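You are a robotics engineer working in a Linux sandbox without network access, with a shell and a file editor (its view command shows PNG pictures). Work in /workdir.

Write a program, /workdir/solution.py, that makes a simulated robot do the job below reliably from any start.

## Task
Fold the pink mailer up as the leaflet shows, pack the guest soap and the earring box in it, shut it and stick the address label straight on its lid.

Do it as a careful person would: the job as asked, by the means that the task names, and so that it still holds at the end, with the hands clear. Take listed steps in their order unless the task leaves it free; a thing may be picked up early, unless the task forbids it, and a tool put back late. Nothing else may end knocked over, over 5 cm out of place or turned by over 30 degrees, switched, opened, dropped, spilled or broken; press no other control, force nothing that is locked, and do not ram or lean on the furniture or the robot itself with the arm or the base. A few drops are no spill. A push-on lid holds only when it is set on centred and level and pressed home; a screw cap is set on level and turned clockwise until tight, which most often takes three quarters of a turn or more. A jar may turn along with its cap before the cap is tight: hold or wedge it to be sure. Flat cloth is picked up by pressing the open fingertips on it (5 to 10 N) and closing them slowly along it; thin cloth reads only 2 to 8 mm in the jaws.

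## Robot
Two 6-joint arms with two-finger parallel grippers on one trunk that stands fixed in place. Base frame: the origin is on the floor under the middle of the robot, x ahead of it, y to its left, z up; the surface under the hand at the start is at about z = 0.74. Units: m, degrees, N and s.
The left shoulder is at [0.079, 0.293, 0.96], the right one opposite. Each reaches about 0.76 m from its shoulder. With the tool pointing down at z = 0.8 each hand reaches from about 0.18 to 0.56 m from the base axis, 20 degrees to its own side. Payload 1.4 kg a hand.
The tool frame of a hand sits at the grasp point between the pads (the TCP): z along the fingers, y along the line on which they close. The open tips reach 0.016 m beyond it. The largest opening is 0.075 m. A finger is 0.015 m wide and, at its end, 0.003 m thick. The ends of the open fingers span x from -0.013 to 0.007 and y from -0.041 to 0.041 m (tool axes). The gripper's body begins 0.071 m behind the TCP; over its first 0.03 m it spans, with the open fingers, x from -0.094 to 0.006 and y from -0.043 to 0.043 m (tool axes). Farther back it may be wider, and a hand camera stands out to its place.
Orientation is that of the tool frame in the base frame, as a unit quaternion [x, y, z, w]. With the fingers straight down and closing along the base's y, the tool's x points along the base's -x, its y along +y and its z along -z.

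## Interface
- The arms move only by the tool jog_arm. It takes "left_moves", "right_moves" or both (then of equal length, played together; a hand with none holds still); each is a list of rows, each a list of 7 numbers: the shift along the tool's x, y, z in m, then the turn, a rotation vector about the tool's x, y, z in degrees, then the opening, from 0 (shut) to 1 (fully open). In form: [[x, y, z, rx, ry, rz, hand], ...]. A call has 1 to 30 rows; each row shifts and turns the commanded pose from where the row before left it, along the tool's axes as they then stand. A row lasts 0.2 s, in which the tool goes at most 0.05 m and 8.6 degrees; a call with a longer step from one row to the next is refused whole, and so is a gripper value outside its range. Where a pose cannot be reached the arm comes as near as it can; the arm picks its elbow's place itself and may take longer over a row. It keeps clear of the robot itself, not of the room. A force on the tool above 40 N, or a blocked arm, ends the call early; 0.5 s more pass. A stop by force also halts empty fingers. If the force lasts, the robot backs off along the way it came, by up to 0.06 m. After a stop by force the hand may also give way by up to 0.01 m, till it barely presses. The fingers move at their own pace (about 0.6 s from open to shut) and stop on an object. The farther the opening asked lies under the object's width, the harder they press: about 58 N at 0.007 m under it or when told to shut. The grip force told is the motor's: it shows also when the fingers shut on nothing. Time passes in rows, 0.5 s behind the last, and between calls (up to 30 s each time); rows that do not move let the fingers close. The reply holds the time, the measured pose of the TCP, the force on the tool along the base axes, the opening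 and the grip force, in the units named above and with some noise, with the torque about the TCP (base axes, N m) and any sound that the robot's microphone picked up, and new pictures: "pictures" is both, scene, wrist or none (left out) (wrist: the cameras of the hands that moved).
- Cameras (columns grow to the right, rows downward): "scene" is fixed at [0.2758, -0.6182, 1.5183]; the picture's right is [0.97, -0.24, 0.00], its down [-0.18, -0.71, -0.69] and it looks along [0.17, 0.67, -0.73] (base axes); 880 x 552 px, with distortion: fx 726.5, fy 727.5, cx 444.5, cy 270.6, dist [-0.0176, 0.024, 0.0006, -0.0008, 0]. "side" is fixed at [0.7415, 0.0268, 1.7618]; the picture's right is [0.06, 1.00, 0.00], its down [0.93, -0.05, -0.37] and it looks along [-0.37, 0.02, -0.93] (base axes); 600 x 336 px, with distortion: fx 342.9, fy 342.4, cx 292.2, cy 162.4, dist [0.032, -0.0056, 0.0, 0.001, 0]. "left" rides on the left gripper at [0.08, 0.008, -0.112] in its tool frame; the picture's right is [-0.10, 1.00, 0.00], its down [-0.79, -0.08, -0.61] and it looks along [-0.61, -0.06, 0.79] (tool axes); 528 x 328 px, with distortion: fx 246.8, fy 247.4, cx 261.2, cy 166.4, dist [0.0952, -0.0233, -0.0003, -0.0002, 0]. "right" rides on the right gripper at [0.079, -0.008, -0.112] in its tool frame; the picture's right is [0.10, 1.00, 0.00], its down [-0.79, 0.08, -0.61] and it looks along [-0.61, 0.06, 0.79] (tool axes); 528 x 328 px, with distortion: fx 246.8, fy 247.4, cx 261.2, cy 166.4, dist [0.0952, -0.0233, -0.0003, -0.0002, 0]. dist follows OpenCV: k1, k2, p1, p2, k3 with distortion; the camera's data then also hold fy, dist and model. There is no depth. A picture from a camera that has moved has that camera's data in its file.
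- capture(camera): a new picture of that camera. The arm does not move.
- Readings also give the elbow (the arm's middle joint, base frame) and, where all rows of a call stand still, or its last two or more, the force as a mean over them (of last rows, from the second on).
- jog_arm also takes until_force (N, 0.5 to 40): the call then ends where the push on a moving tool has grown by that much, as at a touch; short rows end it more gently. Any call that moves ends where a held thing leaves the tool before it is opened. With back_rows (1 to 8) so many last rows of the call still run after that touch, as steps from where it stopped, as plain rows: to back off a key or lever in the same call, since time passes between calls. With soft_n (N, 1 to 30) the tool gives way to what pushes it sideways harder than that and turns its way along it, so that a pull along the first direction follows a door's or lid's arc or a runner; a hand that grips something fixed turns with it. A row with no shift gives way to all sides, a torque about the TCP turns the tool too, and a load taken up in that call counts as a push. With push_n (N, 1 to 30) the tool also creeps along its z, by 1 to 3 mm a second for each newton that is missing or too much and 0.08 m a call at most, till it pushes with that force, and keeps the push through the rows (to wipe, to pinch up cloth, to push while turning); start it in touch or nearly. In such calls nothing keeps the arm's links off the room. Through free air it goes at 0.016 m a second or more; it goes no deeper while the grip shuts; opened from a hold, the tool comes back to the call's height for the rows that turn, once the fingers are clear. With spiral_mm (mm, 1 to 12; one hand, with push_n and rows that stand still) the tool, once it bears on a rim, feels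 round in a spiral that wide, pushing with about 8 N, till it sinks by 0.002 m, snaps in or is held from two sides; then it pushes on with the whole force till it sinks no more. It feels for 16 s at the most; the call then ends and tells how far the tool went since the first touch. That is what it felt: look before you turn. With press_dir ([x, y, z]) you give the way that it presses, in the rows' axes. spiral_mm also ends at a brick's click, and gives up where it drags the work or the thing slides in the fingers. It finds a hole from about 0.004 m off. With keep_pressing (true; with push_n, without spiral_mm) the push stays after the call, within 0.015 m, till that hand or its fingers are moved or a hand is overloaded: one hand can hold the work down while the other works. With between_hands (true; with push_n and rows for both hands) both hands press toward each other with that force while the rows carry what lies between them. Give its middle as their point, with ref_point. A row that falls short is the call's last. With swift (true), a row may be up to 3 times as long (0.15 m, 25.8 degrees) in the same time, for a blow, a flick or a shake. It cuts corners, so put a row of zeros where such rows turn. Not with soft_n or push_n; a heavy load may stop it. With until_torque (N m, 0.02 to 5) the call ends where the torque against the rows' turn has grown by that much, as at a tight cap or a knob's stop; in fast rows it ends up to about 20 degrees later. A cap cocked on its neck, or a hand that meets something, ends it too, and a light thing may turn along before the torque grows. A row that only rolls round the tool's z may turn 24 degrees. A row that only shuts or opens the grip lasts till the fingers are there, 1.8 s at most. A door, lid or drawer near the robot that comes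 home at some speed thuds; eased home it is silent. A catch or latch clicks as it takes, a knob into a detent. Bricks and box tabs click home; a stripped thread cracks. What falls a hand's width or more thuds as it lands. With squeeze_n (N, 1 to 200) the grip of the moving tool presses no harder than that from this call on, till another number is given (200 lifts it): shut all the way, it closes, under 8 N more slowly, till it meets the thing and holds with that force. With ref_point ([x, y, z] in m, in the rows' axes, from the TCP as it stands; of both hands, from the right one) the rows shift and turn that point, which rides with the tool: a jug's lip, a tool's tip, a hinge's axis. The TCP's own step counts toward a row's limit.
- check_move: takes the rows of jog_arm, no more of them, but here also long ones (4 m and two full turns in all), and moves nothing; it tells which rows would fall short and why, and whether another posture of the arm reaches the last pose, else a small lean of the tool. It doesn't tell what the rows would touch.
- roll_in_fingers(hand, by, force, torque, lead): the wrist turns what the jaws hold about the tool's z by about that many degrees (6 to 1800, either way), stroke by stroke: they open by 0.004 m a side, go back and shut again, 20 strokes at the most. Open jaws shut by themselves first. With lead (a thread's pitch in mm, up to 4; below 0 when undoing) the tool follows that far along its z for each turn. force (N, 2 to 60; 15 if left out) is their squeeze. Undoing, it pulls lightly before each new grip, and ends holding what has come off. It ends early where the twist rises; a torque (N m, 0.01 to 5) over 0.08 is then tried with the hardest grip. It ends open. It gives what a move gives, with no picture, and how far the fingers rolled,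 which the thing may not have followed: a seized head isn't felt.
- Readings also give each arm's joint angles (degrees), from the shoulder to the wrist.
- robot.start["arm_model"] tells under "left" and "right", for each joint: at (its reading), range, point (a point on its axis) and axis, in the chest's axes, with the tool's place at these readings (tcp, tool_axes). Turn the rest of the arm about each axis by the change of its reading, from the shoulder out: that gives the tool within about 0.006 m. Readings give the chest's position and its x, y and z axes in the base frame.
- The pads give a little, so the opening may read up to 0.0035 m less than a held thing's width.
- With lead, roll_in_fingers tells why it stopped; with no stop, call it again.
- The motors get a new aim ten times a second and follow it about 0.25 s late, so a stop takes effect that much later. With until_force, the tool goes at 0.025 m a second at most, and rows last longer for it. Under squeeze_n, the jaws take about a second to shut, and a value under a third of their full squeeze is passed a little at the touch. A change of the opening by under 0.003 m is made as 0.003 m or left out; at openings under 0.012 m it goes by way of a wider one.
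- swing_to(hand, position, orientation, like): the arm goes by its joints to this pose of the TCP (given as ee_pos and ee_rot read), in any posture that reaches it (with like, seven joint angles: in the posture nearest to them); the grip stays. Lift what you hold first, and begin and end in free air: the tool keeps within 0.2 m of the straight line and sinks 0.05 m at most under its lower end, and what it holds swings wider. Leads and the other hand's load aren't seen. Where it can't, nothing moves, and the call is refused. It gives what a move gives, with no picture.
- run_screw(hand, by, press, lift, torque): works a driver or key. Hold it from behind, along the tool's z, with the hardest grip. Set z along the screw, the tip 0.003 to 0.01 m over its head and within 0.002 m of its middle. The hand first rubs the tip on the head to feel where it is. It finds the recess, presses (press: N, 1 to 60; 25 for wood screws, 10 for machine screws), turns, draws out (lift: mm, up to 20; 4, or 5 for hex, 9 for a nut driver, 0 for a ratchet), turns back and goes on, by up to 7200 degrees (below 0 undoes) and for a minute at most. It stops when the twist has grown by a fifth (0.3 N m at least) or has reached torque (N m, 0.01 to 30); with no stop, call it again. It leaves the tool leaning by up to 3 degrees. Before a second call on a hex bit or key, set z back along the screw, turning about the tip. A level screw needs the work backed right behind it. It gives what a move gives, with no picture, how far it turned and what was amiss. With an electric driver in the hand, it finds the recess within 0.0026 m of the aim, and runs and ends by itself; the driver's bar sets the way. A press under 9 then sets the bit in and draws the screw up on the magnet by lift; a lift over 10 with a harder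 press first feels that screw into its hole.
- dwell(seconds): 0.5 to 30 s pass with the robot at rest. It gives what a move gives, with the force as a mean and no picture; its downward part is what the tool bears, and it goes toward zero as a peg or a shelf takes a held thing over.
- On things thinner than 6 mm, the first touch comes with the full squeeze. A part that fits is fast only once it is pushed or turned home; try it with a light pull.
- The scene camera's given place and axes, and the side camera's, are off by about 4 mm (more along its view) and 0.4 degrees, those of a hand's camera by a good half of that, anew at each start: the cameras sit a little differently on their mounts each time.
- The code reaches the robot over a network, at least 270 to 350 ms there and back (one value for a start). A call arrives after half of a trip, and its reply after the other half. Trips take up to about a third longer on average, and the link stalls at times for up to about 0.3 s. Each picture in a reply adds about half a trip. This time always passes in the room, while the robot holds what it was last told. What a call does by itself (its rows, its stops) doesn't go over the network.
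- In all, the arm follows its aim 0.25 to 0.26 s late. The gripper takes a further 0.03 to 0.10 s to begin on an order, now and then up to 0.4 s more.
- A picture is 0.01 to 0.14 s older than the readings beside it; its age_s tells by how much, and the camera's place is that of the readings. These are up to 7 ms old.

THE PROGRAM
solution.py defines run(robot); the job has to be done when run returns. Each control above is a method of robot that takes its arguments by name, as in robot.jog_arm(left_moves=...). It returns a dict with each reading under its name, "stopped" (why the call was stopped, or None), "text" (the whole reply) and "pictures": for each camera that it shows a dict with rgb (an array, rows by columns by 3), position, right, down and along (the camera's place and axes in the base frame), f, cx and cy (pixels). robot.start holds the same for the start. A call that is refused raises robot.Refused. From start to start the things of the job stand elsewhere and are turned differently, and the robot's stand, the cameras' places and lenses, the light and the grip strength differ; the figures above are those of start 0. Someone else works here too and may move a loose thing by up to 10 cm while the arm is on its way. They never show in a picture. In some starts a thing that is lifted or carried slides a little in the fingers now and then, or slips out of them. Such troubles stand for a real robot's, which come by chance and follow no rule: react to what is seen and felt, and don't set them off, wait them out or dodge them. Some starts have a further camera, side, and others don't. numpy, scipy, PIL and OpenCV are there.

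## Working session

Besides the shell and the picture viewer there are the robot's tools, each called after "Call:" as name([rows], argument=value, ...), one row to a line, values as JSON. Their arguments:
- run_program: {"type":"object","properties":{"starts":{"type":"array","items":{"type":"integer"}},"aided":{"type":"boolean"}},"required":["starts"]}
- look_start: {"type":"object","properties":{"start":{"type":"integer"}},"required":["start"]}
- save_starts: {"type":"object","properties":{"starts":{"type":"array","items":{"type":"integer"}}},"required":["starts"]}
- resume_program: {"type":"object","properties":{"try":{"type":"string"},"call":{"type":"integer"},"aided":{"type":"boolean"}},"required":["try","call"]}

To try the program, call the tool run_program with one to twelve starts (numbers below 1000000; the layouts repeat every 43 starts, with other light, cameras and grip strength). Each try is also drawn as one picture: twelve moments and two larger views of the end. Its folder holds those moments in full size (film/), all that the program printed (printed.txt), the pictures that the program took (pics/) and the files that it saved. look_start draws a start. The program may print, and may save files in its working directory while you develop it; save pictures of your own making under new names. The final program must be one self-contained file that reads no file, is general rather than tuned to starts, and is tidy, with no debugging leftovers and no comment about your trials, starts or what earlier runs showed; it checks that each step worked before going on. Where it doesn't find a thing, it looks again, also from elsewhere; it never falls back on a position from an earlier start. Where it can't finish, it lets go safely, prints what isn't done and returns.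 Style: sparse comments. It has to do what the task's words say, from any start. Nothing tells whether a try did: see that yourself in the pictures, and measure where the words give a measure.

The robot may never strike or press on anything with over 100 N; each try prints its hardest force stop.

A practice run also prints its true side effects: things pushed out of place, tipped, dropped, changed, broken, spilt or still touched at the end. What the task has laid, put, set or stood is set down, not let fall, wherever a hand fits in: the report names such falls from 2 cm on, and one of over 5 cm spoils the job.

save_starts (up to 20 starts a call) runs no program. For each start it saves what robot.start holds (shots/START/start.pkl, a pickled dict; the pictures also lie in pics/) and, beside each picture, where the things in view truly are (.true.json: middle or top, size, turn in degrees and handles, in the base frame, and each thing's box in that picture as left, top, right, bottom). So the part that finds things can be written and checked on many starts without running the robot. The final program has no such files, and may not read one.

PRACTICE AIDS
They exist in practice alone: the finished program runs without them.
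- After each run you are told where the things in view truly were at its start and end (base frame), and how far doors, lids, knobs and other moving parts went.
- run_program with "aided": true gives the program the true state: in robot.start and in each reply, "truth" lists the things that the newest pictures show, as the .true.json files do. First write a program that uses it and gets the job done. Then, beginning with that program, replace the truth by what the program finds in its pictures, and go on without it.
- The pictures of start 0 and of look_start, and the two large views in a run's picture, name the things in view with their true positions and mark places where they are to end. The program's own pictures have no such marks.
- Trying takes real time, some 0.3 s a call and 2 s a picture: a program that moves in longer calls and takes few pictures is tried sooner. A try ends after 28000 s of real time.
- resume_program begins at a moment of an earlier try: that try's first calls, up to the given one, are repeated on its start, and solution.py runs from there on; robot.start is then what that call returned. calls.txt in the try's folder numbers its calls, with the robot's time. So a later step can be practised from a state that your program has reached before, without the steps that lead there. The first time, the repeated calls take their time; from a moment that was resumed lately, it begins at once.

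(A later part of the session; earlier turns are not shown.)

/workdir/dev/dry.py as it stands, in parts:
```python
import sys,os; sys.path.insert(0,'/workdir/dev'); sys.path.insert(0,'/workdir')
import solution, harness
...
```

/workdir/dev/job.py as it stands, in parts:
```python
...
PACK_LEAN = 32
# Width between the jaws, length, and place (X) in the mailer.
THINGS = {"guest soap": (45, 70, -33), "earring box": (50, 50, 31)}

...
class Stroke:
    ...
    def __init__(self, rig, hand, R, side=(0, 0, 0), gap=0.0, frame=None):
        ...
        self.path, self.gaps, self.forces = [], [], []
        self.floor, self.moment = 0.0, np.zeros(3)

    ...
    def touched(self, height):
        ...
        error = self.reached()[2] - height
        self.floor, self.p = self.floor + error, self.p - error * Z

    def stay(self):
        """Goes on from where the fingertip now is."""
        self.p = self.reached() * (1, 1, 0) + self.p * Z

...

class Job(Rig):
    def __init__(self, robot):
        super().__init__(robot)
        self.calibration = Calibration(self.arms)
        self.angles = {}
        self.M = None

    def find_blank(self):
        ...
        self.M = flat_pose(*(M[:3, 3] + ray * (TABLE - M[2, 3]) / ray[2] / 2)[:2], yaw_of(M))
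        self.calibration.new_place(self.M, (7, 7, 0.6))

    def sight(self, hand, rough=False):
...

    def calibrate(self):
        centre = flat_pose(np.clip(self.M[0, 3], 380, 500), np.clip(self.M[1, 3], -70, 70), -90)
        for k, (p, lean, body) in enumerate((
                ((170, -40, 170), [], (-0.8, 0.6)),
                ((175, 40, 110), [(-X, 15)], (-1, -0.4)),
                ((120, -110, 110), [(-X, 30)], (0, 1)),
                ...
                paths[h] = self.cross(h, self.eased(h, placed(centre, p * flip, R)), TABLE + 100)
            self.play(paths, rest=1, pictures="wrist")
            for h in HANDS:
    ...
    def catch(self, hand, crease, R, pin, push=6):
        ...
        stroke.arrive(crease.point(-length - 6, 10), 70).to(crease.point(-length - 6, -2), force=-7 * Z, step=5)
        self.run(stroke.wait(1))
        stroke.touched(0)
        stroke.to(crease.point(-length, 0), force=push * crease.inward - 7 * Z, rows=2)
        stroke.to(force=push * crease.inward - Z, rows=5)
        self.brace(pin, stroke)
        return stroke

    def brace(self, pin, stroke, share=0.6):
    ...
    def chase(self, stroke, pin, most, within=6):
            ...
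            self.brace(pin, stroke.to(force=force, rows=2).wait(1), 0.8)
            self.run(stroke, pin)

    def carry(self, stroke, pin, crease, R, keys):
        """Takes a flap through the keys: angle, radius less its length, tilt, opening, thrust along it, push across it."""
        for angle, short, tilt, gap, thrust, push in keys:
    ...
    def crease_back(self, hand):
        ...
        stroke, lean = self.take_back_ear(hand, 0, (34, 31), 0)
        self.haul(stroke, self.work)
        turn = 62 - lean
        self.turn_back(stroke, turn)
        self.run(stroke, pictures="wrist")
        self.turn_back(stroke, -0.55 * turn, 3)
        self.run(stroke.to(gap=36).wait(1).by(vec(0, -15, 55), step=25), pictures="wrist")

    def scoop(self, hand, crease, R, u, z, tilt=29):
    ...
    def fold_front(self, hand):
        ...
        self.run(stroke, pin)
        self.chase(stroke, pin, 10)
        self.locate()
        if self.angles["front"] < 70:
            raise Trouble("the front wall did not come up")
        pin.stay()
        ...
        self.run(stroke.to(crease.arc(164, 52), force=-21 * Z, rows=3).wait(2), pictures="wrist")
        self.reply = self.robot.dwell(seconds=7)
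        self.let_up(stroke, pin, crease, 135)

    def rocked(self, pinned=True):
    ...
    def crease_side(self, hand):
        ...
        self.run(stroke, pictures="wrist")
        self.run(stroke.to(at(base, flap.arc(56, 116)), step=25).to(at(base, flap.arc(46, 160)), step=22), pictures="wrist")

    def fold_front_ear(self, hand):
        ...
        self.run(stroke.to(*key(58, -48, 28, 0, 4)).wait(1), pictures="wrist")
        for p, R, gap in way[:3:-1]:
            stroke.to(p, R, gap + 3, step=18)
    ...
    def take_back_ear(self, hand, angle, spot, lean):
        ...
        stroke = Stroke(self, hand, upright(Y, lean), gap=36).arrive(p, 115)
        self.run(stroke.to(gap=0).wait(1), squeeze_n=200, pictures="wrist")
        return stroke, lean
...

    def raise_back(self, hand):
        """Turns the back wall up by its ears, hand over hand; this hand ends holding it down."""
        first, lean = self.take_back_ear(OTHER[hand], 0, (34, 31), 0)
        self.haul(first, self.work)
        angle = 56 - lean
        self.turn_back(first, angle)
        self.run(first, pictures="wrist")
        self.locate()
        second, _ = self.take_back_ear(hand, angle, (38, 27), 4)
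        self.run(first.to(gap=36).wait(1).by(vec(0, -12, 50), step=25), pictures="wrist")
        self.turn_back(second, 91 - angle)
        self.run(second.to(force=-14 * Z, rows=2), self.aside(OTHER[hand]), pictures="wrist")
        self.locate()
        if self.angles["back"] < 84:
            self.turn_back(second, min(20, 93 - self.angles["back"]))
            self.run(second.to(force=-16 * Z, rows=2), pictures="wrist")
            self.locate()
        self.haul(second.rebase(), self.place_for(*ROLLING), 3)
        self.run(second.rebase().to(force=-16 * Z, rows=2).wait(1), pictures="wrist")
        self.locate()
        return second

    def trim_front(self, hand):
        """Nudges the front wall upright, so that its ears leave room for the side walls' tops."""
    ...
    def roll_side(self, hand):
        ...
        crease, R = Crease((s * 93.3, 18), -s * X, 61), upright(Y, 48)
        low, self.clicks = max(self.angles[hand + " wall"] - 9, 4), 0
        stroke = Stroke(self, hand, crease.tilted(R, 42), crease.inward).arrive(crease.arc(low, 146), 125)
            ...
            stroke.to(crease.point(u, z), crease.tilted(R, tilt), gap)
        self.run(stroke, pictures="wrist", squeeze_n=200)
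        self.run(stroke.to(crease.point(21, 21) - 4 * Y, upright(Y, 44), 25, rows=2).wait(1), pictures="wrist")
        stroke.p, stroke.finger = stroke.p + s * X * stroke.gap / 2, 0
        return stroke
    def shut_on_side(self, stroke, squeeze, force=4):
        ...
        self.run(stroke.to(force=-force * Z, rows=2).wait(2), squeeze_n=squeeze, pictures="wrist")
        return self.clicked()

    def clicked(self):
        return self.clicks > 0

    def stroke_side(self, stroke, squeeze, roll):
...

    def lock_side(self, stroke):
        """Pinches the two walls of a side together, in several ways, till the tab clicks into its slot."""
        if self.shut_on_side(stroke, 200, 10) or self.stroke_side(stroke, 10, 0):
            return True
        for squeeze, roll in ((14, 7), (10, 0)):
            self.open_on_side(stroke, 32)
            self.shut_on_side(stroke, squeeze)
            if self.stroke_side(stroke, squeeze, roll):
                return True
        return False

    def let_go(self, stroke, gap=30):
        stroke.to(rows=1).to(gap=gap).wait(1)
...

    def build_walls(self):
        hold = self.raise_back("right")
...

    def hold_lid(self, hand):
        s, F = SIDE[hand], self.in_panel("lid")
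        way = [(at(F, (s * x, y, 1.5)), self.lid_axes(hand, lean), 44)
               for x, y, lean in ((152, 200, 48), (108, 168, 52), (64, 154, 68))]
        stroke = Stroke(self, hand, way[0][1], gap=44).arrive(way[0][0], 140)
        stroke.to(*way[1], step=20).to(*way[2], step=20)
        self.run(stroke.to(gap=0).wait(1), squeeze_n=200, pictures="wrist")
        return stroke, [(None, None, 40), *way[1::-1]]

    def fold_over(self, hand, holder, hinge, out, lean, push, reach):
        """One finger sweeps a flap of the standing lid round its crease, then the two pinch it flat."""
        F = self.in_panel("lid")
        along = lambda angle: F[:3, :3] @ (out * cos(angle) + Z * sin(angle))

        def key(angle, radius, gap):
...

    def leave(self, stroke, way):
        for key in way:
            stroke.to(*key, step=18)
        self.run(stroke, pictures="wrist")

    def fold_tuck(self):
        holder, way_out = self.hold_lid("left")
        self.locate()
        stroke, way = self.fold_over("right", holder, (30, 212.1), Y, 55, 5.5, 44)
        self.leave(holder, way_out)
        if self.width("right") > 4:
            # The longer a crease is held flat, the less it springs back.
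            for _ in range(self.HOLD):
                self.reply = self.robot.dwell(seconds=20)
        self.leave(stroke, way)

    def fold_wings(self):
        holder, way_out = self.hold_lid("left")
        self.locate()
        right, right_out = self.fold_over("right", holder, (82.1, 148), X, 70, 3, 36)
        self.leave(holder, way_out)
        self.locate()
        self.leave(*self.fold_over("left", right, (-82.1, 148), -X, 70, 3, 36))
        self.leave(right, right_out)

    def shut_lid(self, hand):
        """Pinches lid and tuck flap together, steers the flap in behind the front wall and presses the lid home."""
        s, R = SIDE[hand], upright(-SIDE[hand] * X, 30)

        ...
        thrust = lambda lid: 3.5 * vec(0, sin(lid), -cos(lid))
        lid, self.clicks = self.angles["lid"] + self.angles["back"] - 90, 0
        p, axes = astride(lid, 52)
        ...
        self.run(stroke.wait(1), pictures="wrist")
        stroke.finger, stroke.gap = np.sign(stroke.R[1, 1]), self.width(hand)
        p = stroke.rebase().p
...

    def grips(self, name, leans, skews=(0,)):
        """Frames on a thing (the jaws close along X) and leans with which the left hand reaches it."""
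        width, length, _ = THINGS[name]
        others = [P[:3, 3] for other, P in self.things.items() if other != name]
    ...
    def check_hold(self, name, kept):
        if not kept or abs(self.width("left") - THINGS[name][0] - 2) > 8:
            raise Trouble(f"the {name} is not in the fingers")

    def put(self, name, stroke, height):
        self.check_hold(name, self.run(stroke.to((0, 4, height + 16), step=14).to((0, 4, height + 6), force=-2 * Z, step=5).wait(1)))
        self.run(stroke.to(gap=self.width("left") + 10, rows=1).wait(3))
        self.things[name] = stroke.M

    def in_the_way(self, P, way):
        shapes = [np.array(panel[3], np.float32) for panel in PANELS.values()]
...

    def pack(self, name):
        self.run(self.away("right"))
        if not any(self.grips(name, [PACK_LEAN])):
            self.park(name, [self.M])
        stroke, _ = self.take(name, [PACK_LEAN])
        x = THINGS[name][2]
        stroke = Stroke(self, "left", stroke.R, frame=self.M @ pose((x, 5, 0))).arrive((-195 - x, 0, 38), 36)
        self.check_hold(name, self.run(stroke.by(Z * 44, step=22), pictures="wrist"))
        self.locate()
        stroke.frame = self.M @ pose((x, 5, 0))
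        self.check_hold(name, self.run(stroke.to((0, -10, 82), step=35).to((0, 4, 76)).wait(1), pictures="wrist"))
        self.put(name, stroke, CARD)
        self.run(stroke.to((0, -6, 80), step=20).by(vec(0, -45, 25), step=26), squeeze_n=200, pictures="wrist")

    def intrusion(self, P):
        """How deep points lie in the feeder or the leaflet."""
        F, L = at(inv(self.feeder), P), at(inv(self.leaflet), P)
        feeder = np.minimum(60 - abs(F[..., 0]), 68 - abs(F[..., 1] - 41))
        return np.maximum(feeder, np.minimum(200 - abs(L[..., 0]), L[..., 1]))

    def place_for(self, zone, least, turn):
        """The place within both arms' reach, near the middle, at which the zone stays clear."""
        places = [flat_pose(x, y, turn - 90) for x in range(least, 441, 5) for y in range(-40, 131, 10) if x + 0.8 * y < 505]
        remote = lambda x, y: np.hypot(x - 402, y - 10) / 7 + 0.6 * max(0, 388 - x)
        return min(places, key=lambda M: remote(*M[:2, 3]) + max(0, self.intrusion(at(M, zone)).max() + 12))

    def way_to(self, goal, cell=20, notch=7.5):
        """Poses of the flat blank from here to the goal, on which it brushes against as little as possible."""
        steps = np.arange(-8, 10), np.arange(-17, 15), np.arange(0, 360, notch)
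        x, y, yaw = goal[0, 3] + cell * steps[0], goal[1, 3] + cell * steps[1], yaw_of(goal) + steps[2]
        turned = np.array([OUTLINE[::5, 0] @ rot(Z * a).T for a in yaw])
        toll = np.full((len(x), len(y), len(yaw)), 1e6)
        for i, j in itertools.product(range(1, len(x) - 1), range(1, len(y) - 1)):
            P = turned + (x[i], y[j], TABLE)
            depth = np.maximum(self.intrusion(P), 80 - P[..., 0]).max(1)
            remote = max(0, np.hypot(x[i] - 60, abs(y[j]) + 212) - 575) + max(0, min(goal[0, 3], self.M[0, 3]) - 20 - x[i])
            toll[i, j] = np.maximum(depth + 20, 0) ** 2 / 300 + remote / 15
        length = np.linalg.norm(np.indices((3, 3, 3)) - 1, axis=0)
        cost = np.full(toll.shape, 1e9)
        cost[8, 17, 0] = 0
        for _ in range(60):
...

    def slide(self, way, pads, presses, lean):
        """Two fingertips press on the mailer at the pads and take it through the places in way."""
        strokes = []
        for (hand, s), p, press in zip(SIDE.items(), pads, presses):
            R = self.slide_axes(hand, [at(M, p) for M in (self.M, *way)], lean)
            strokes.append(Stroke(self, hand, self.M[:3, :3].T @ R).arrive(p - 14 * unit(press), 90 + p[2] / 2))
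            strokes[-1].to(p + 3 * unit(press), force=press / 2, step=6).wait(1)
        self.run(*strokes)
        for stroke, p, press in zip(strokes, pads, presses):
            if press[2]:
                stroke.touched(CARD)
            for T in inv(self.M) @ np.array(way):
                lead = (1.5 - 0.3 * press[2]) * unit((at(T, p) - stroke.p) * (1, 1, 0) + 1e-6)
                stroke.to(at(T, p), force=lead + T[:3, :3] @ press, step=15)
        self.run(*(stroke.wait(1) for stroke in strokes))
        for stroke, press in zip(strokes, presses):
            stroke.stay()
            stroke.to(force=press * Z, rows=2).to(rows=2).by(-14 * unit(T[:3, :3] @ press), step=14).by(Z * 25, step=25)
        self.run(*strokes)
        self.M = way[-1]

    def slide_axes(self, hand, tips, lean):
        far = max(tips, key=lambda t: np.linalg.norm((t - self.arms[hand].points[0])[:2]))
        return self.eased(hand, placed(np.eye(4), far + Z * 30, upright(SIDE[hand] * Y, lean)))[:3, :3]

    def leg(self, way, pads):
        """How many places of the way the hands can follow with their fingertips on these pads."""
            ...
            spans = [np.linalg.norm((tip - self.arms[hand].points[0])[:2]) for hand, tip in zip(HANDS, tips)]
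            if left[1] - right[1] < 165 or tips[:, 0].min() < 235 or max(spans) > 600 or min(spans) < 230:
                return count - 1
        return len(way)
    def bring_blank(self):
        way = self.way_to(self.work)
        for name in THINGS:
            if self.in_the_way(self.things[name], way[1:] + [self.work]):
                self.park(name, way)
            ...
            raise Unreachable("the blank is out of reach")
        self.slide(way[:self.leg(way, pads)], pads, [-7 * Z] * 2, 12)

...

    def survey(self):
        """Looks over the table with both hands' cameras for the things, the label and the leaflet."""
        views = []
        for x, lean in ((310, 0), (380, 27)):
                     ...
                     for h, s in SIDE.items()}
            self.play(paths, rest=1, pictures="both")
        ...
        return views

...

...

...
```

```bash
cd /workdir; cp dev/job.py dev/job_ctx17a.py; cat > /tmp/ed7.py <<'E'
import os,re; os.chdir('/workdir/dev')
s=open('job_ctx17a.py').read()
s=s.replace(', pictures="wrist")',')').replace(', pictures="both")',')').replace('pictures="wrist", squeeze_n','squeeze_n')
def rep(a,b,n=1):
    global s
    assert s.count(a)==n,(a,s.count(a)); s=s.replace(a,b)
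def body(name,new):
    global s
    i=s.index(f'    def {name}(self'); m=re.search(r'\n\n(    def |    @|\nclass |\ndef )',s[i:]); k=i+m.start()+2 if m else len(s); s=s[:i]+(new.strip('\n')+'\n\n' if new else '')+s[k:]
rep('''# Width between the jaws, length, and place (X) in the mailer.
THINGS = {"guest soap": (45, 70, -33), "earring box": (50, 50, 31)}''','''# Width between the jaws, length and height; and places in the mailer.
SIZES = {"guest soap": (45, 70, 18), "earring box": (50, 50, 18), "label": (90, 66, 0)}
PACKING = {"guest soap": (-33, 8, 0), "earring box": (31, 8, 0)}
LID_FLAPS = ("tuck", "left wing", "right wing")''')
rep('self.floor, self.moment = 0.0, np.zeros(3)','self.floor, self.moment = rig.floor[hand], np.zeros(3)')
rep('''self.p - error * Z

''','''self.p - error * Z
        sunk = 0.19 * (-self.force[2] - 10)
        self.rig.floor[self.hand] = np.clip((self.rig.floor[self.hand] + self.floor + sunk) / 2, -6, 6)

''')
rep('''class Job(Rig):
    def __init__(self, robot):
        super().__init__(robot)
        self.calibration = Calibration(self.arms)
        self.angles = {}
        self.M = None
''','''def side_creases(*hands):
    return [f"{hand} {name}" for hand in hands for name in ("wall", "top", "inner")]


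def on_lid(lid, x, y=196):
    return at(panel_poses({"back": 90, "lid": lid})["lid"], (x, y, 0))


class Job(Rig):
    def __init__(self, robot):
        super().__init__(robot)
        self.angles = dict.fromkeys(NAMES, 0.0)
        self.loose, self.locked, self.things = set(), set(), {}
        self.M = self.work = self.feeder = self.leaflet = self.edge = None
''')
rep('''        self.calibration.new_place(self.M, (7, 7, 0.6))
''','''        self.balance("scene", self.M)
''')
body('sight','''
    def sight(self, calibration, hand, rough):
        """Adds a hand's picture of the flat blank and of its own fingers to the calibration."""
        view = self.view(hand)
        given = view.T
        calibration.add_fingers(hand, view, self.reading(hand))
        view.T, M = self.camera(hand, view), self.M
        if rough:
            grid = table_grid(M[:2, 3], 330, 5, CARD)
            _, M = match_blank(view, grid, yaw_of(M) + np.arange(-12, 13, 3))
        reaches = (22, 14, 8, 5, 3, 3) if rough else (12, 7, 4, 3)
        T, info, good = view.fit(inv(view.T) @ M, OUTLINE, reaches, [25] * 3 + [5] * 3)
        if good.sum() > 40:
            calibration.add(hand, self.joints(hand), given, T, info)
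        return good.sum() > 40
''')
rep('''    def calibrate(self):
        centre''','''    def calibrate(self):
        """Returns whether both hands saw the blank well, and in one place."""
        calibration, seen = Calibration(self.arms), dict.fromkeys(HANDS, 0)
        calibration.new_place(self.M, (7, 7, 0.6))
        centre''')
rep('''            self.play(paths, rest=1)
            for h in HANDS:
                self.sight(h, rough=k == 0)
            self.M = self.calibration.solve()
''','''            self.play(paths, dict.fromkeys(HANDS, OPEN), rest=1, pictures="wrist")
            for h in HANDS:
                seen[h] += self.sight(calibration, h, rough=not seen[h])
            self.M = calibration.solve()
            for h in HANDS:
                if seen[h] and h not in self.tints:
                    self.balance(h, self.M)
        return min(seen.values()) > 2 and np.mean(calibration.misfit) < 40
''')
body('locate','''
    def track(self, sights, unsure, starts=()):
        tracker = Tracker(sights, self.M, self.angles, self.loose)
        if starts:
            tracker.search(starts)
        return tracker.follow(unsure), tracker

    def locate(self, *unsure, free=False):
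        """Brings the mailer's place and angles up to date. The creases named may stand at any angle."""
        self.loose |= set(unsure)
        sights = lambda: [Sight(self.look(hand), (1, 0.3) if free else (2, 0.8)) for hand in HANDS]
        fits = [self.track(sights(), unsure)]
        best = lambda: max(fits, key=lambda fit: fit[0])
        if best()[0] < 0.58:
            self.reply["pictures"] = {}
            fits += [self.track(sights(), unsure, starts) for starts in ((), [self.M])]
        if best()[0] < 0.58 and free:
            starts = [self.M @ pose(R=rot(Z * turn)) for turn in (0, 45, -45, 110, -110, 180)]
            fits += [self.track(sights(), NAMES), self.track(sights() + [Sight(self.look("scene"), (5, 0.5))], unsure, starts)]
        self.share, tracker = best()
        if self.share > (0.35 if free else 0.48):
            self.M, self.angles = tracker.M, dict(zip(NAMES, tracker.angles))
            self.loose |= {name for name, leeway in zip(NAMES, tracker.leeway) if leeway > 2}
        elif free:
            raise Trouble("the mailer is not to be seen")

    def watch(self, *strokes, unsure=(), **options):
        self.run(*strokes, pictures="wrist", **options)
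        self.locate(*unsure)

    def rock(self, up):
        """Expects the base to rock up on the back crease, as when the back wall is pinned, or to lie flat."""
        bend = self.angles["base"] + self.angles["back"]
        self.angles.update(base=bend * up, back=bend * (not up))
''')
body('here','')
body('aside','''
    def aside(self, hand):
        """Takes a hand, with shut fingers, to where it is out of the way and sees the whole mailer."""
        s, square = SIDE[hand], flat_pose(*self.M[:2, 3], -90)
        if self.angles["back"] > 60:
            p, R = (s * 185, -72, 195), upright(-s * X, 30)
        else:
            p, R = (s * 205, -40, 165), upright(vec(-s * cos(25), sin(25), 0), 22)
        R = square[:3, :3].T @ self.eased(hand, placed(square, p, R))[:3, :3]
        stroke = Stroke(self, hand, R, gap=self.gap[hand], frame=square).arrive(p, 120)
        stroke.gap = 0
        return stroke.wait(1 + int(self.gap[hand] / 40))
''')
body('clear','''
    def retreat(self):
        holding = {hand: self.width(hand) + 22 for hand in HANDS if self.gap[hand] < self.width(hand) - 1.5}
        if holding:
            self.play({}, holding, rest=2, squeeze_n=200)
        for tries_left in (2, 1, 0):
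            try:
                self.run(*(self.aside(hand) for hand in HANDS), pictures="wrist", squeeze_n=200)
                break
            except Blocked:
                if not tries_left:
                    raise
        for hand in HANDS:
            drift = offset(inv(self.aim[hand]) @ self.reading(hand))
            if np.linalg.norm(drift[:3]) > 9 or np.linalg.norm(drift[3:]) > 3:
                self.aim[hand] = self.reading(hand)
                self.adrift.add(hand)
        self.settle()

    def clear(self, *unsure):
        self.retreat()
        self.locate(*unsure, *self.loose & {"base", "back"}, free=True)
''')
rep('''        self.run(pin, self.aside(hand))
        self.locate()
        pin.stay()
        if self.angles.get(hand + " back ear", 0) < 12:''','''        self.watch(pin, self.aside(hand))
        pin.stay()
        pin.touched(CARD)
        if self.angles[hand + " back ear"] < 12:''')
rep('''        self.run(stroke, pin)
        self.let_up(stroke, pin, crease)
''','''        self.run(stroke, pin)
        self.angles[hand + " back ear"] = 90
        self.let_up(stroke, pin, crease)
''')
rep('''        self.haul(stroke, self.work)
        turn = 62''','''        self.haul(self.work, stroke)
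        turn = 62''')
rep('''        self.turn_back(stroke, -0.55 * turn, 3)
''','''        self.turn_back(stroke, -0.55 * turn, 3)
        self.angles.update(base=18, back=0)
''')
rep('''        self.run(pin, self.aside(hand))
        self.locate()
        pin.stay()
        _, y, z = at(self.rocked(not raised) @ self.in_panel("front"), (0, -112, 0))''','''        self.rock(not raised)
        self.watch(pin, self.aside(hand))
        pin.stay()
        _, y, z = at(self.in_panel("front"), (0, -112, 0))''')
rep('''            self.run(pin)
            self.locate()
            pin.stay()
''','''            self.rock(False)
            self.angles["front"] = 12
            self.watch(pin, unsure=["front"])
            pin.stay()
''')
rep('''        self.chase(stroke, pin, 10)
        self.locate()
''','''        self.chase(stroke, pin, 10)
        self.angles["front"] = 95
        self.locate("front")
''')
rep('''        self.reply = self.robot.dwell(seconds=7)
''','''        self.reply = self.robot.dwell(seconds=7)
        self.angles.update({"front": 87, "left front ear": -44, "right front ear": -44})
''')
body('rocked','')
rep('''        self.run(self.pin(OTHER[hand], (-s * 30, 84), 14, 110, lean=18, tilt=-3, heading=10, above=30), self.aside(hand))
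        self.locate()
        base, flap = self.rocked(), ''','''        self.rock(True)
        self.watch(self.pin(OTHER[hand], (-s * 30, 84), 14, 110, lean=18, tilt=-3, heading=10, above=30), self.aside(hand))
        base, flap = self.in_panel("base"), ''')
rep('''        self.run(stroke.to(at(base, flap.arc(56''','''        self.angles[hand + " wall"] = 34
        self.run(stroke.to(at(base, flap.arc(56''')
rep('''        self.run(pin, self.aside(hand))
        self.locate()
        lean = max(0.0, 58 * cos(self.angles.get("front", 88)))''','''        self.rock(False)
        self.watch(pin, self.aside(hand))
        lean = max(0.0, 58 * cos(self.angles["front"]))''')
rep('''        for p, R, gap in way[:3:-1]:''','''        self.angles[hand + " front ear"] = 92
        for p, R, gap in way[:3:-1]:''')
body('haul','''
    def haul(self, goal, *strokes):
        """Slides the mailer to the goal by what the strokes' fingers hold."""
        for _ in range(2):
            if self.astray(goal, 10, 3):
                T = inv(self.M) @ goal
                for stroke in strokes:
                    stroke.to(at(T, stroke.p), T[:3, :3] @ stroke.R, force=-2 * Z, step=14).wait(1)
                self.M = goal
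                self.watch(*strokes)
                for stroke in strokes:
                    stroke.rebase(True)
''')
rep('''        self.haul(stroke, self.work)
        self.run(stroke.to(gap=36).wait(1).by(vec(0, -10''','''        self.haul(self.work, stroke)
        self.run(stroke.to(gap=36).wait(1).by(vec(0, -10''')
rep('''            self.run(stroke.wait(1))
            self.locate()

    def raise_back''','''            self.angles["back"] += np.clip(lack, -6, 12)
            self.watch(stroke.wait(1))

    def raise_back''')
body('raise_back','''
    def raise_back(self, hand):
        """Turns the back wall up by its ears, hand over hand; this hand ends holding it down."""
        angle = self.angles["back"] * (self.angles["back"] > 28)
        first, lean = self.take_back_ear(OTHER[hand], angle, (34, 31), 0)
        if not angle:
            self.haul(self.work, first)
        turn = max(0, 56 - lean - angle)
        self.turn_back(first, turn)
        self.angles.update(base=0, back=angle + turn)
        self.watch(first, unsure=["back"])
        second, _ = self.take_back_ear(hand, self.angles["back"], (38, 27), 4)
        self.haul(self.place_for(*ROLLING), first.rebase(True), second)
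        self.run(first.to(gap=36).wait(1).by(vec(0, -12, 50), step=25))
        self.turn_back(second, 91 - self.angles["back"])
        self.angles["back"] = 86
        self.watch(second.to(force=-14 * Z, rows=2), self.aside(OTHER[hand]), unsure=["back", "lid"])
        if self.angles["back"] < 84:
            self.turn_back(second, min(20, 93 - self.angles["back"]))
            self.angles["back"] = 86
        self.watch(second.to(force=-16 * Z, rows=2).wait(1))
        return second
''')
rep('''            self.run(stroke.to((s * 40, -80, 52), step=10).by(vec(s * 40, 0, 50), step=25))
            self.locate()
''','''            self.watch(stroke.to((s * 40, -80, 52), step=10).by(vec(s * 40, 0, 50), step=25))
''')
rep('low, self.clicks = max(self.angles[hand + " wall"] - 9, 4), 0','low, self.clicks = np.clip(self.angles[hand + " wall"] - 9, 4, 40), 0')
rep('''        self.run(stroke.to(crease.point(21, 21) - 4 * Y, upright(Y, 44), 25, rows=2).wait(1))
        stroke.p, stroke.finger = stroke.p + s * X * stroke.gap / 2, 0
        return stroke
''','''        self.angles.update(zip(side_creases(hand), (89, 84, 94)))
        self.watch(stroke.to(crease.point(21, 21) - 4 * Y, upright(Y, 44), 25, rows=2).wait(1), unsure=[hand + " wall"])
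        if self.angles[hand + " wall"] < 72 and not self.clicks:
            raise Trouble("a side wall did not come up")
        stroke.p, stroke.finger = stroke.p + s * X * stroke.gap / 2, 0
        return stroke

    def side_bend(self, hand):
        return sum(self.angles[name] for name in side_creases(hand))

    def astride_side(self, hand):
        """Sets the fingers astride a side, rolling it first unless it already hangs in the box."""
        if self.angles[hand + " wall"] < 60 or self.side_bend(hand) < 215:
            return self.roll_side(hand)
        s, self.clicks = SIDE[hand], 0
        stroke = Stroke(self, hand, upright(Y, 44), gap=62).arrive((s * 90, 0, 85), 125)
        self.run(stroke.to((s * 90, 14, 45)).to((s * 88, 14, 21), gap=25).wait(1))
        return stroke
''')
rep('''        return self.clicked()

    def clicked(self):
        return self.clicks > 0
''','''        return self.clicks
''')
rep('''squeeze_n=200)
        return self.clicked()
''','''squeeze_n=200)
        return self.clicks
''')
body('lock_side','''
    def lock_side(self, stroke):
        """Pinches the two walls of a side together, in several ways, till the tab clicks into its slot."""
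        locked = self.shut_on_side(stroke, 200, 10) or stroke.hand in self.locked or self.stroke_side(stroke, 10, 0)
        for squeeze, roll in ((14, 7), (10, 0)):
            if not locked:
                self.open_on_side(stroke, 32)
                self.shut_on_side(stroke, squeeze)
                locked = self.stroke_side(stroke, squeeze, roll)
        if locked:
            self.locked.add(stroke.hand)
''')
body('build_walls','''
    def first_side(self):
        hold = self.raise_back("right")
        self.trim_front("left")
        self.trim_back(hold.rebase(True))
        stroke = self.roll_side("left")
        self.turn_back(hold, np.clip(91 - self.angles["back"], 1, 8), 2, 16)
        self.run(hold.wait(1))
        self.lock_side(stroke)
        self.let_go(hold)
        return stroke

    def build_walls(self):
        hand = max(HANDS, key=self.side_bend)
        if self.side_bend(hand) < 215 or self.angles["back"] < 78:
            first = self.first_side()
        else:
            first = self.astride_side(hand)
            self.lock_side(first)
        self.locate()
        second = self.astride_side(OTHER[first.hand])
        self.lock_side(second)
        if first.hand not in self.locked:
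            self.clicks = 0
            self.open_on_side(first, 21)
            self.lock_side(first)
        self.locate()
        if len(self.locked) == 2:
            self.haul(self.place_for(*CLOSING), first.rebase(True), second.rebase(True))
        self.let_go(first, 24)
        self.let_go(second, 24)

    def walled(self):
        return all(self.angles[hand + " wall"] > 82 and (hand in self.locked or self.side_bend(hand) > 264) for hand in HANDS)
''')
rep('''        self.run(stroke.by(vec(0, -16, 75), step=25))''','''        self.run(stroke.by(vec(0, -16, 75), step=25))''')
body('hold_lid','''
    def hold_lid(self, hand):
        """Pinches the standing lid from the side. Returns the stroke and its way out."""
        s, F, wing = SIDE[hand], self.in_panel("lid"), self.angles[hand + " wing"]
        if wing > 40:
            return self.fold_wing(hand, None)
        bulge = 45 * sin(max(wing, 0))
        way = [(at(F, (s * x, y, 1.5 + share * bulge / 2)), self.lid_axes(hand, lean), 44 + share * bulge)
               for x, y, lean, share in ((152, 200, 48, 1), (108, 168, 52, 1), (64, 154, 68, 0))]
        stroke = Stroke(self, hand, way[0][1], gap=way[0][2]).arrive(way[0][0], 140)
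        stroke.to(*way[1], step=20).to(*way[2], step=20)
        self.watch(stroke.to(gap=0).wait(1), squeeze_n=200)
        return stroke, [(None, None, 40), *way[1::-1]]
''')
body('fold_over','''
    def sweep_flap(self, hand, holder, hinge, out, lean, push, radius, reach):
        """One finger sweeps a flap of the standing lid round its crease. Returns the stroke and its keys."""
        F = self.in_panel("lid")
        along = lambda angle: F[:3, :3] @ (out * cos(angle) + Z * sin(angle))

        def key(angle, more, gap):
            R = rot(X * np.interp(angle, (-12, 70), (18, 0))) @ self.lid_axes(hand, np.interp(angle, (75, 140), (50, lean)))
            return at(F, (*hinge, CARD / 2)) + (radius + more) * along(angle), R, gap

        def run(share):
            if holder:
                self.brace(holder, stroke, share)
            self.run(stroke, *[holder] * bool(holder))

        p, R, _ = key(-24, 76 - radius, 0)
        stroke = Stroke(self, hand, R, F[:3, 2]).arrive(p, 110).to(*key(-36, 8, 0), step=18)
        for angle, more, gap, share in ((-12, 0, 0, 0.3), (8, -1, 18, 0.6), (30, 0, 34, 0.9), (51, reach, 50, 1)):
            stroke.to(*key(angle, more, gap), force=share * push * along(90))
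        if push > 4:
            stroke.wait(1)
            run(0.8)
            self.chase(stroke, holder, 11)
        ahead = stroke.force
        for angle, more, gap, share in ((72, reach / 2, 56, 0.8), (92, 1, 58, 0.5), (110, 1, 56, 0.2), (self.SWEEP, 1, 48, 0)):
            stroke.to(*key(angle, more, gap), force=share * ahead - push * (1 - share) * along(0))
        run(0.8)
        return stroke, key
''')
body('leave','''
    def leave(self, stroke, way):
        for key in way:
            stroke.to(*key, step=18)
        self.run(stroke)
''')
body('fold_tuck','''
    def fold_tuck(self):
        holder, way_out = self.hold_lid("left")
        stroke, key = self.sweep_flap("right", holder, (30, 212.1), Y, 55, 5.5 if self.angles["tuck"] < 12 else 3.5, 36, 8)
        self.angles["tuck"] = 62
        self.run(stroke.to(*key(105, 0, 46)).to(*key(70, 6, 52), step=18).to(*key(28, 46, 52), step=18), holder.to(rows=2))
        self.leave(holder, way_out)

    def fold_wing(self, hand, holder):
        """Sweeps a wing over and pinches it flat to the lid. Returns the stroke and its way out."""
        s = SIDE[hand]
        for push in (1.2, 3, None):
            stroke, key = self.sweep_flap(hand, holder, (s * 82.1, 156), s * X, 70, push or 3, 32, 1)
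            stroke.to(*key(150, 0, 24)).gap = 0
            self.run(stroke.to(*key(175, 0, 0), rows=2).wait(2), *[holder.to(rows=2)] if holder else [], squeeze_n=200)
            way_out = [key(*k) for k in ((140, 0, 32), (105, 4, 46), (70, 10, 52), (28, 50, 52))]
            if self.width(hand) > 4.2:
                self.angles[hand + " wing"] = 175
                self.loose.discard(hand + " wing")
                return stroke, way_out
            self.leave(stroke, way_out)
        raise Trouble("a wing did not fold")
'''.replace('(1.2, 3, None)','(1.2, 3)').replace('push or 3','push'))
body('fold_wings','''
    def fold_wings(self):
        hands = [hand for hand in HANDS[::-1] if self.angles[hand + " wing"] < 78]
        holder, way_out = self.hold_lid(OTHER[hands[0]])
        for hand in hands:
            folder = self.fold_wing(hand, holder)
            self.leave(holder, way_out)
            holder, way_out = folder
            self.locate()
        self.leave(holder, way_out)
''')
rep('''        self.run(stroke)

    def fold_tuck''','''        self.run(stroke)
        self.angles[stroke.hand + " wing"] = min(self.angles[stroke.hand + " wing"], 93)

    def fold_tuck''')
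i=s.index('        stroke.finger, stroke.gap = np.sign(stroke.R[1, 1])'); k=s.index('    def grips(self')
s=s[:i]+'''        self.angles.update(lid=62, tuck=114)
        self.locate("lid")
        lid = np.clip(self.angles["lid"], 52, 72)
        press = self.pin(OTHER[hand], on_lid(lid, -s * 52, 190), 0, 130, lean=33, tilt=0, above=20, down=False)
        for angle in np.linspace(lid, 76, 3):
            press.to(on_lid(angle, -s * 52, 190), force=-4 * Z, step=6)
        self.run(press.wait(1), stroke.to(rows=len(press.path) + 2))
        stroke.rebase(True).gap = self.width(hand)
        self.run(stroke.to(gap=stroke.gap + 14, rows=2).wait(1).by(-45 * stroke.R[:, 2], step=15), squeeze_n=200)
        for angle in (80, 84, 87):
            press.to(on_lid(angle, -s * 52, 190), force=-6 * Z, step=5)
        self.run(press.wait(1))
        self.angles.update(lid=84, tuck=96)
        self.press_lid(press)

    def press_lid(self, *pins):
        """Presses a lid whose flaps are in home along its front edge, with both hands."""
        lid = min(90, self.lid_angle())
        busy = [pin.hand for pin in pins]
        pins += tuple(self.pin(hand, on_lid(lid, 52 * s), 0, 130, lean=33, tilt=0, above=22, down=False)
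                      for hand, s in SIDE.items() if hand not in busy)
        self.run(*pins)
        for pin in pins:
            for angle in np.linspace(lid, 90, 4):
                pin.to(on_lid(angle, 52 * SIDE[pin.hand]), force=-5 * Z, step=8)
        self.run(*(pin.wait(1) for pin in pins))
        for pin in pins:
            pin.rebase().to(force=-17 * Z, rows=4).wait(2)
        self.run(*pins)
        self.reply = self.robot.dwell(seconds=self.DWELL)
        self.angles.update(lid=89, tuck=92)
        self.run(*(pin.to(rows=2).by(15 * Z, step=5).by(40 * Z, step=20) for pin in pins))

    def lid_angle(self):
        return self.angles["lid"] + self.angles["back"] - 90

    def tucked(self):
        return self.lid_angle() > 62 and at(self.in_panel("tuck"), (0, 267, 0))[1] > -58

    def close_lid(self):
        return self.press_lid() if self.tucked() else self.shut_lid("left")

'''+s[k:]
rep('lid, self.clicks = self.angles["lid"] + self.angles["back"] - 90, 0','lid = self.lid_angle()')
rep('width, length, _ = THINGS[name]','width, length, _ = SIZES[name]')
rep('''            self.run(stroke.wait(1))
            before = self.things[name]
            self.spot(name)
            if np.linalg.norm((inv(before) @ self.things[name])[:2, 3]) < 8:
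                break
        stroke.frame = self.things[name] @ inv(before) @ F
''','''            self.run(stroke.wait(1), pictures="wrist", squeeze_n=200)
            before = self.things[name]
            score, P = find_block([self.look("left")], name, SIZES[name], 0, before[:2, 3], 110)
            self.things[name] = turned_like(P if score > 0.5 else self.seek(name, [], before), before, name)
            if score > 0.5 and np.linalg.norm((inv(before) @ self.things[name])[:2, 3]) < 9:
                break
        else:
            raise Trouble(f"the {name} does not stay put")
        stroke.frame = self.things[name] @ inv(before) @ F
''')
rep('THINGS[name][0] - 2','SIZES[name][0] - 2')
rep('def on_lid(','''def turned_like(P, like, name):
    """Of a block's poses that look the same, the one nearest to like."""
    turn = wrap(yaw_of(P) - yaw_of(like), 90 if SIZES[name][0] == SIZES[name][1] else 180)
    return flat_pose(*P[:2, 3], yaw_of(like) + turn)


def on_lid(''')
body('put','''
    def put(self, name, stroke, height):
        self.check_hold(name, self.run(stroke.to((0, 4, height + 16), step=14).to((0, 4, height + 6), force=-2 * Z, step=5).wait(1)))
        self.things[name] = stroke.M
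        self.run(stroke.rebase().to(rows=1).to(gap=self.width("left") + 10, rows=1).wait(3))
''')
body('pack','''
    def pack(self, name):
        if self.inside(name):
            return self.shift_back(name)
        self.run(self.away("right"))
        if not any(self.grips(name, [PACK_LEAN])):
            self.park(name, [self.M])
        stroke, _ = self.take(name, [PACK_LEAN])
        place = pose(PACKING[name])
        stroke = Stroke(self, "left", stroke.R, frame=self.M @ place).arrive((-195 - place[0, 3], 0, 38), 36)
        self.check_hold(name, self.run(stroke.by(Z * 44, step=22), pictures="wrist"))
        self.locate()
        stroke.frame = self.M @ place
        self.check_hold(name, self.run(stroke.to((0, -10, 82), step=35).to((0, 4, 76)).wait(1)))
        stroke.frame = stroke.frame @ pose(np.clip(stroke.p - stroke.reached(), -4, 4) * (1, 1, 0))
        self.put(name, stroke, CARD)
        self.run(stroke.to((0, -6, 80), step=20).by(vec(0, -45, 25), step=26), squeeze_n=200)

    def inside(self, name):
        """Where a thing lies in the mailer, or None."""
        score, P = find_block([self.look(hand) for hand in HANDS], name, (*SIZES[name][:2], 0), CARD + 18, self.M[:2, 3], 90)
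        place = (inv(self.M) @ P)[:2, 3]
        if score > 0.35 and (abs(place) < (70, 36)).all():
            self.things[name] = turned_like(P, self.M, name)
            return tuple(place)

    def packed(self, name):
        """Whether a thing is in the mailer and leaves room for the tuck flap behind the front wall."""
        place = self.inside(name)
        return bool(place) and place[1] - SIZES[name][1] / 2 > -43

    def shift_back(self, name):
        P = self.things[name]
        stroke = Stroke(self, "left", upright(Y, PACK_LEAN), gap=SIZES[name][0] + 14, frame=P).arrive((0, -6, 85), 110)
        self.run(stroke.to((0, 4, 60)).to((0, 4, CARD + 7)).wait(1), self.away("right"))
        stroke.gap = 0
        self.run(stroke.wait(4), squeeze_n=13)
        stroke.by(8 * Z).frame = self.M @ pose(((inv(self.M) @ P)[0, 3], PACKING[name][1], 0))
        self.put(name, stroke, CARD)
        self.run(stroke.to((0, -6, 80), step=20).by(vec(0, -45, 25), step=26), squeeze_n=200)
''')
rep('for x in range(least, 441, 5)','for x in range(int(max(least, min(self.edge + 85, 420))), 441, 5)')
rep('max(0, min(goal[0, 3], self.M[0, 3]) - 20 - x[i])','max(0, min(goal[0, 3], self.M[0, 3]) - 20 - x[i])\n            remote += 2 * max(0, min(self.edge + 115, goal[0, 3]) - x[i])')
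body('slide','''
    def slide(self, way, pads, presses, lean):
        """Two fingertips press on the mailer at the pads and take it through the places in way."""
        start, strokes = self.M, []
        for hand, p, press in zip(HANDS, pads, presses):
            R = start[:3, :3].T @ self.slide_axes(hand, [at(M, p) for M in (start, *way)], lean)
            strokes.append(Stroke(self, hand, R, frame=start).arrive(p - 14 * unit(press), 90 + p[2] / 2))
            strokes[-1].to(p + 1.5 * unit(press), force=0.7 * press, step=6).wait(1)
        self.run(*strokes)
        for first in range(0, len(way), 5):
            part = way[first:first + 5]
            for stroke, p, press in zip(strokes, pads, presses):
                if press[2]:
                    stroke.touched(CARD)
                for T in inv(start) @ np.array(part):
                    lead = (1.5 - 0.3 * press[2]) * unit((at(T, p) - stroke.p) * (1, 1, 0) + 1e-6)
                    stroke.to(at(T, p), force=lead + T[:3, :3] @ press, step=15)
            self.M = part[-1]
            self.watch(*(stroke.wait(1) for stroke in strokes))
            if self.astray(part[-1], 30, 12):
                break
        for stroke, press in zip(strokes, presses):
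            stroke.stay()
            stroke.to(force=press * Z, rows=2).to(rows=2).by(-14 * unit(T[:3, :3] @ press), step=14)
        self.run(*strokes)
''')
rep('''            if left[1] - right[1] < 165 or tips[:, 0].min() < 235 or max(spans) > 600 or min(spans) < 230:
''','''            if left[1] - right[1] < 165 or tips[:, 0].min() < max(self.edge + 22, 270) or max(spans) > 590 \\
                    or min(spans) < 295 or abs(yaw_of(inv(self.M) @ M)) > 65:
''')
rep('''        for name in THINGS:
            if self.in_the_way''','''        for name in self.things:
            if self.in_the_way''')
rep('[-7 * Z] * 2, 12)','[-10 * Z] * 2, 12)')
body('survey','''
    def survey(self):
        """Looks over the table for its edge, the leaflet, the things and the label."""
        views = []
        for x, lean in ((295, 0), (380, 27)):
            paths = {h: self.cross(h, self.eased(h, placed(flat_pose(x, -s * 280, -90), (0, 0, 240), upright(Y, lean))), TABLE + 140)
                     for h, s in SIDE.items()}
            self.play(paths, dict.fromkeys(HANDS, 0), rest=1, pictures="both")
            views += [self.look(h) for h in HANDS]
        grid = table_grid((760, 0), 330, 6, 0)
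        seen = sum(evidence(view, "paper", grid) * (evidence(view, "card", grid) < 0) for view in views)
        _, M = match(np.clip(seen, -1, 1) * (grid[..., 0] > 540), grid, [rectangle(200, 40)], range(-105, -74, 3), 30)
        self.leaflet = M @ pose(-40 * Y)
        views += [self.look("scene"), View(self.robot.start["pictures"]["scene"], self.tints.get("scene", CARD_TINT))]
        self.edge = table_edge(views) + 12
        self.things = {name: self.seek(name, views) for name in PACKING}
        self.feeder = self.seek("label", views)

    def seek(self, name, views, guess=None):
        """Finds a thing or the label on its side of the table, and looks again from elsewhere till it is sure."""
        hand, base, yaws = ("right", FEEDER, range(-130, -49, 8)) if name == "label" else ("left", 0, range(0, 180, 10))
        s, best = -SIDE[hand], (0.45, None)
        for spot in (None, (400, 330), (300, 350), (520, 250), (430, 430), (380, 170), None):
            if views:
                score, guess = find_block(views, name, SIZES[name], base, (450, s * 290), 250, yaws)
                best = max(best, (score, guess), key=lambda found: found[0])
                if score > 0.72 or score > 0.58 and spot == (400, 330):
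                    return guess
            x, y = spot or (np.clip(guess[0, 3] - 25, 280, 560), np.clip(s * guess[1, 3], 150, 450))
            y = max(y, (s * self.M[1, 3] + 225) * (self.angles["back"] > 60))
            T = self.eased(hand, placed(flat_pose(x, s * y, -90), (0, 0, 200), upright(Y, 8)))
            self.play({hand: self.rise(hand, TABLE + 130)}, {hand: self.gap[hand]})
            self.play({hand: self.swing(hand, T)}, {hand: 0}, rest=2, pictures="wrist")
            views = views[-2 * (spot is not None) or len(views):] + [self.look(hand)]
        if best[1] is None:
            raise Trouble(f"the {name} is not to be found")
        return best[1]
'''.replace('views[-2 * (spot is not None) or len(views):] + [self.look(hand)]','[self.look(hand)]'))
body('until','''
    def until(self, done, step, *args, creases=(), tries=3):
        """Repeats a step, which may bend these creases, till it is seen to have worked."""
        why = "it did not take"
        for _ in range(tries):
            if done():
                return
            try:
                step(*args)
            except Trouble as trouble:
                why = self.note(trouble)
            self.clear(*creases)
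        if not done():
            raise Trouble(f"{step.__name__.replace('_', ' ')} failed: {why}")
''')
body('bent','''
    def crease(self, name, angle, step, *args, also=(), tries=4):
        self.until(lambda: self.angles[name] > angle, step, *args, creases=[name, *also], tries=tries)
''')
body('keep_square','''
    def keep_near(self, goal, shift, turn, step, *args):
        """Brings the mailer back if it has strayed; the work goes on even where that does not quite succeed."""
        for _ in range(3):
            if self.astray(goal, shift, turn):
                try:
                    step(*args)
                except Trouble as trouble:
                    self.note(trouble)
                self.clear()
''')
body('arrange','''
    def prepare(self):
        for tries_left in (2, 1, 0):
            self.find_blank()
            if self.calibrate():
                break
            if not tries_left:
                raise Trouble("the blank is not to be seen")
            self.run(*(self.away(hand) for hand in HANDS))
        self.survey()
        self.clear()

    def arrange(self):
        self.work = self.place_for(*CREASING)
        ready = lambda: not self.astray(self.work, 28, 10) and not any(self.in_the_way(P, [self.work]) for P in self.things.values())
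        self.until(ready, self.bring_blank, tries=10)
''')
body('make_creases','''
    def make_creases(self):
        for hand in HANDS[::-1]:
            self.crease(hand + " back ear", 70, self.fold_back_ear, hand)
            self.keep_near(self.work, 35, 12, self.square)
        self.until(lambda: self.angles["base"] + self.angles["back"] > 9, self.crease_back, "right", creases=["base", "back"])
        self.crease("front", 74, self.fold_front, "left", also=["left front ear", "right front ear"])
        self.keep_near(self.work, 25, 7, self.square)
        for hand in HANDS:
            self.crease(hand + " front ear", 68, self.fold_front_ear, hand)
        self.keep_near(self.work, 25, 7, self.square)
        for hand in HANDS:
            self.crease(hand + " wall", 15, self.crease_side, hand)

    def make_walls(self):
        self.until(self.walled, self.build_walls, creases=side_creases(*HANDS) + ["lid"])
        self.loose = {"lid"}
        self.angles.update({name: 90 for name in NAMES if name in ("front", "back") or "ear" in name}, base=0)
        self.angles.update(zip(side_creases(*HANDS), (90, 81, 99) * 2))
        self.work = self.place_for(*CLOSING)

    def keep_box(self):
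        self.keep_near(self.work, 22, 7, self.bring_box, self.work)

    def fill(self):
        self.keep_box()
        for name in PACKING:
            self.until(lambda: self.packed(name), self.pack, name, tries=4)
            del self.things[name]

    def shut(self):
        self.keep_box()
        self.crease("tuck", 48, self.fold_tuck, also=["lid", "left wing", "right wing"])
        self.keep_box()
        self.until(lambda: min(self.angles[name] for name in LID_FLAPS[1:]) > 78, self.fold_wings, creases=["lid", *LID_FLAPS])
        self.keep_box()
        self.loose = {"lid", "tuck"}
        self.until(lambda: self.tucked() and self.lid_angle() > 86.5, self.close_lid, creases=["lid", "tuck"], tries=4)
''')
rep('''        self.run(Stroke(self, "right", high, gap=OPEN, frame=self.feeder).arrive((0, -10, 140), 130).wait(1), self.away("left"))
        self.spot_label()
''','''        self.run(Stroke(self, "right", high, frame=self.feeder).arrive((0, -10, 140), 130).wait(1), self.away("left"), pictures="wrist")
        score, P = find_block([self.look("right")], "label", SIZES["label"], FEEDER, self.feeder[:2, 3], 100, yaw_of(self.feeder) + np.arange(-30, 31, 6))
        moved = score < 0.6 or np.linalg.norm((inv(self.feeder) @ P)[:2, 3]) > 30
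        self.feeder = P if score > 0.6 else self.seek("label", [], self.feeder)
        if moved:
            raise Trouble("the label is not where it was")
''')
rep('''        F = self.M @ LABEL_PLACE
        p, back, clear, above = label_way(R, LID)
        stroke = Stroke(self, "right", R, frame=F).arrive(above + 10 * Z, 150)
        self.run(stroke.wait(1))
''','''        p, back, clear, above = label_way(R, LID)
        stroke = Stroke(self, "right", R, frame=self.M @ LABEL_PLACE).arrive(above + 10 * Z, 150)
        self.watch(stroke.wait(1), self.aside("left"))
        stroke.frame = F = self.M @ LABEL_PLACE
''')
rep('''        for p in dabs:
            pin.to(p + 10 * Z, step=30).to(p, force=-7 * Z, rows=2).wait(1).to(p + 10 * Z, rows=1)
        self.run(pin.by(40 * Z, step=20))''','''        for p in dabs:
            p = p + Z * (51.5 - p[1]) * max(0, cos(self.lid_angle()))
            pin.to(p + 13 * Z, step=30).to(p, force=-7 * Z, rows=2).wait(1).to(p + 13 * Z, rows=2)
        self.run(pin.by(40 * Z, step=20))

    def label_fit(self):
        """The label's place and turn on the lid, measured from where it belongs, or None."""
        score, P = find_block([self.look(hand) for hand in HANDS], "label", SIZES["label"], LID + 0.5, self.M[:2, 3], 70)
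        if score > 0.5:
            return tuple(offset(inv(self.M @ LABEL_PLACE) @ turned_like(P, self.M, "label"))[[0, 1, 5]])

    def apply_label(self):
        take, lay, M = self.label_plan()
        self.keep_near(M, 20, 7, self.bring_box, M)
        self.take_label(take)
        self.lay_label(lay)

    def label(self):
        self.until(self.label_fit, self.apply_label)
        self.smooth_label()
        self.clear("lid")''')
open('job.py','w').write(s)
E
python3 /tmp/ed7.py && grep -n "THINGS\|clicked\|self.bent\|rocked(\|\.get(" dev/job.py; cat dev/dry.py /tmp/all.sh /tmp/rep.py solution.py
```

```text
1007:        views += [self.look("scene"), View(self.robot.start["pictures"]["scene"], self.tints.get("scene", CARD_TINT))]
import sys,os; sys.path.insert(0,'/workdir/dev'); sys.path.insert(0,'/workdir')
import solution, harness
for n in sys.argv[1:]:
    os.makedirs(f'/tmp/d_start{n}',exist_ok=True); os.chdir(f'/tmp/d_start{n}')
    f=harness.Fake(int(n),getattr(solution,'RESS',{}).get(int(n))); solution.run(f); print(n,'calls',f.n,'sim time',round(f.r['clock']))
cd /workdir; export OMP_NUM_THREADS=1
for n in "$@"; do python3 dev/dry.py $n > /tmp/dry_$n.txt 2>&1; done
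import re,sys
for n in range(43):
    L=open(f'/tmp/d_start{n}/log.txt').read().split('\n'); o=open(f'/tmp/dry_{n}.txt').read().split('\n'); tag={l.split()[0]:l.split()[2] for l in L if re.match(r'\d+ \d+s \S',l)}
    out=[]; seen={}
    for l in o:
        m=re.match(r"call (\d+) clearance \((-?\d+), '(\w+)', '(\w+)'",l)
        if m: k=tag.get(m.group(1),'?').split(':')[0]; seen[k]=min(seen.get(k,(99,)),(int(m.group(2)),m.group(3)[:2]+m.group(4)[:2]))
        elif l.startswith('SHORT'): seen['SHORT '+tag.get(l.split()[1],'?')]=(0,'')
        elif 'Error' in l: out.append(l[:100])
    out+=[f'{k}{v[0]}{v[1]}' for k,v in seen.items()]+sorted(set(l[8:130] for l in L if l.startswith('TROUBLE')))
    if out or not any('labelled' in l for l in L): print(n,o[-2].split()[-1],*out)
import sys; sys.path.insert(0,'/workdir/dev')
from first import *
class J(Dev,Job): pass
def run(robot): runjob(robot,J,script)
```

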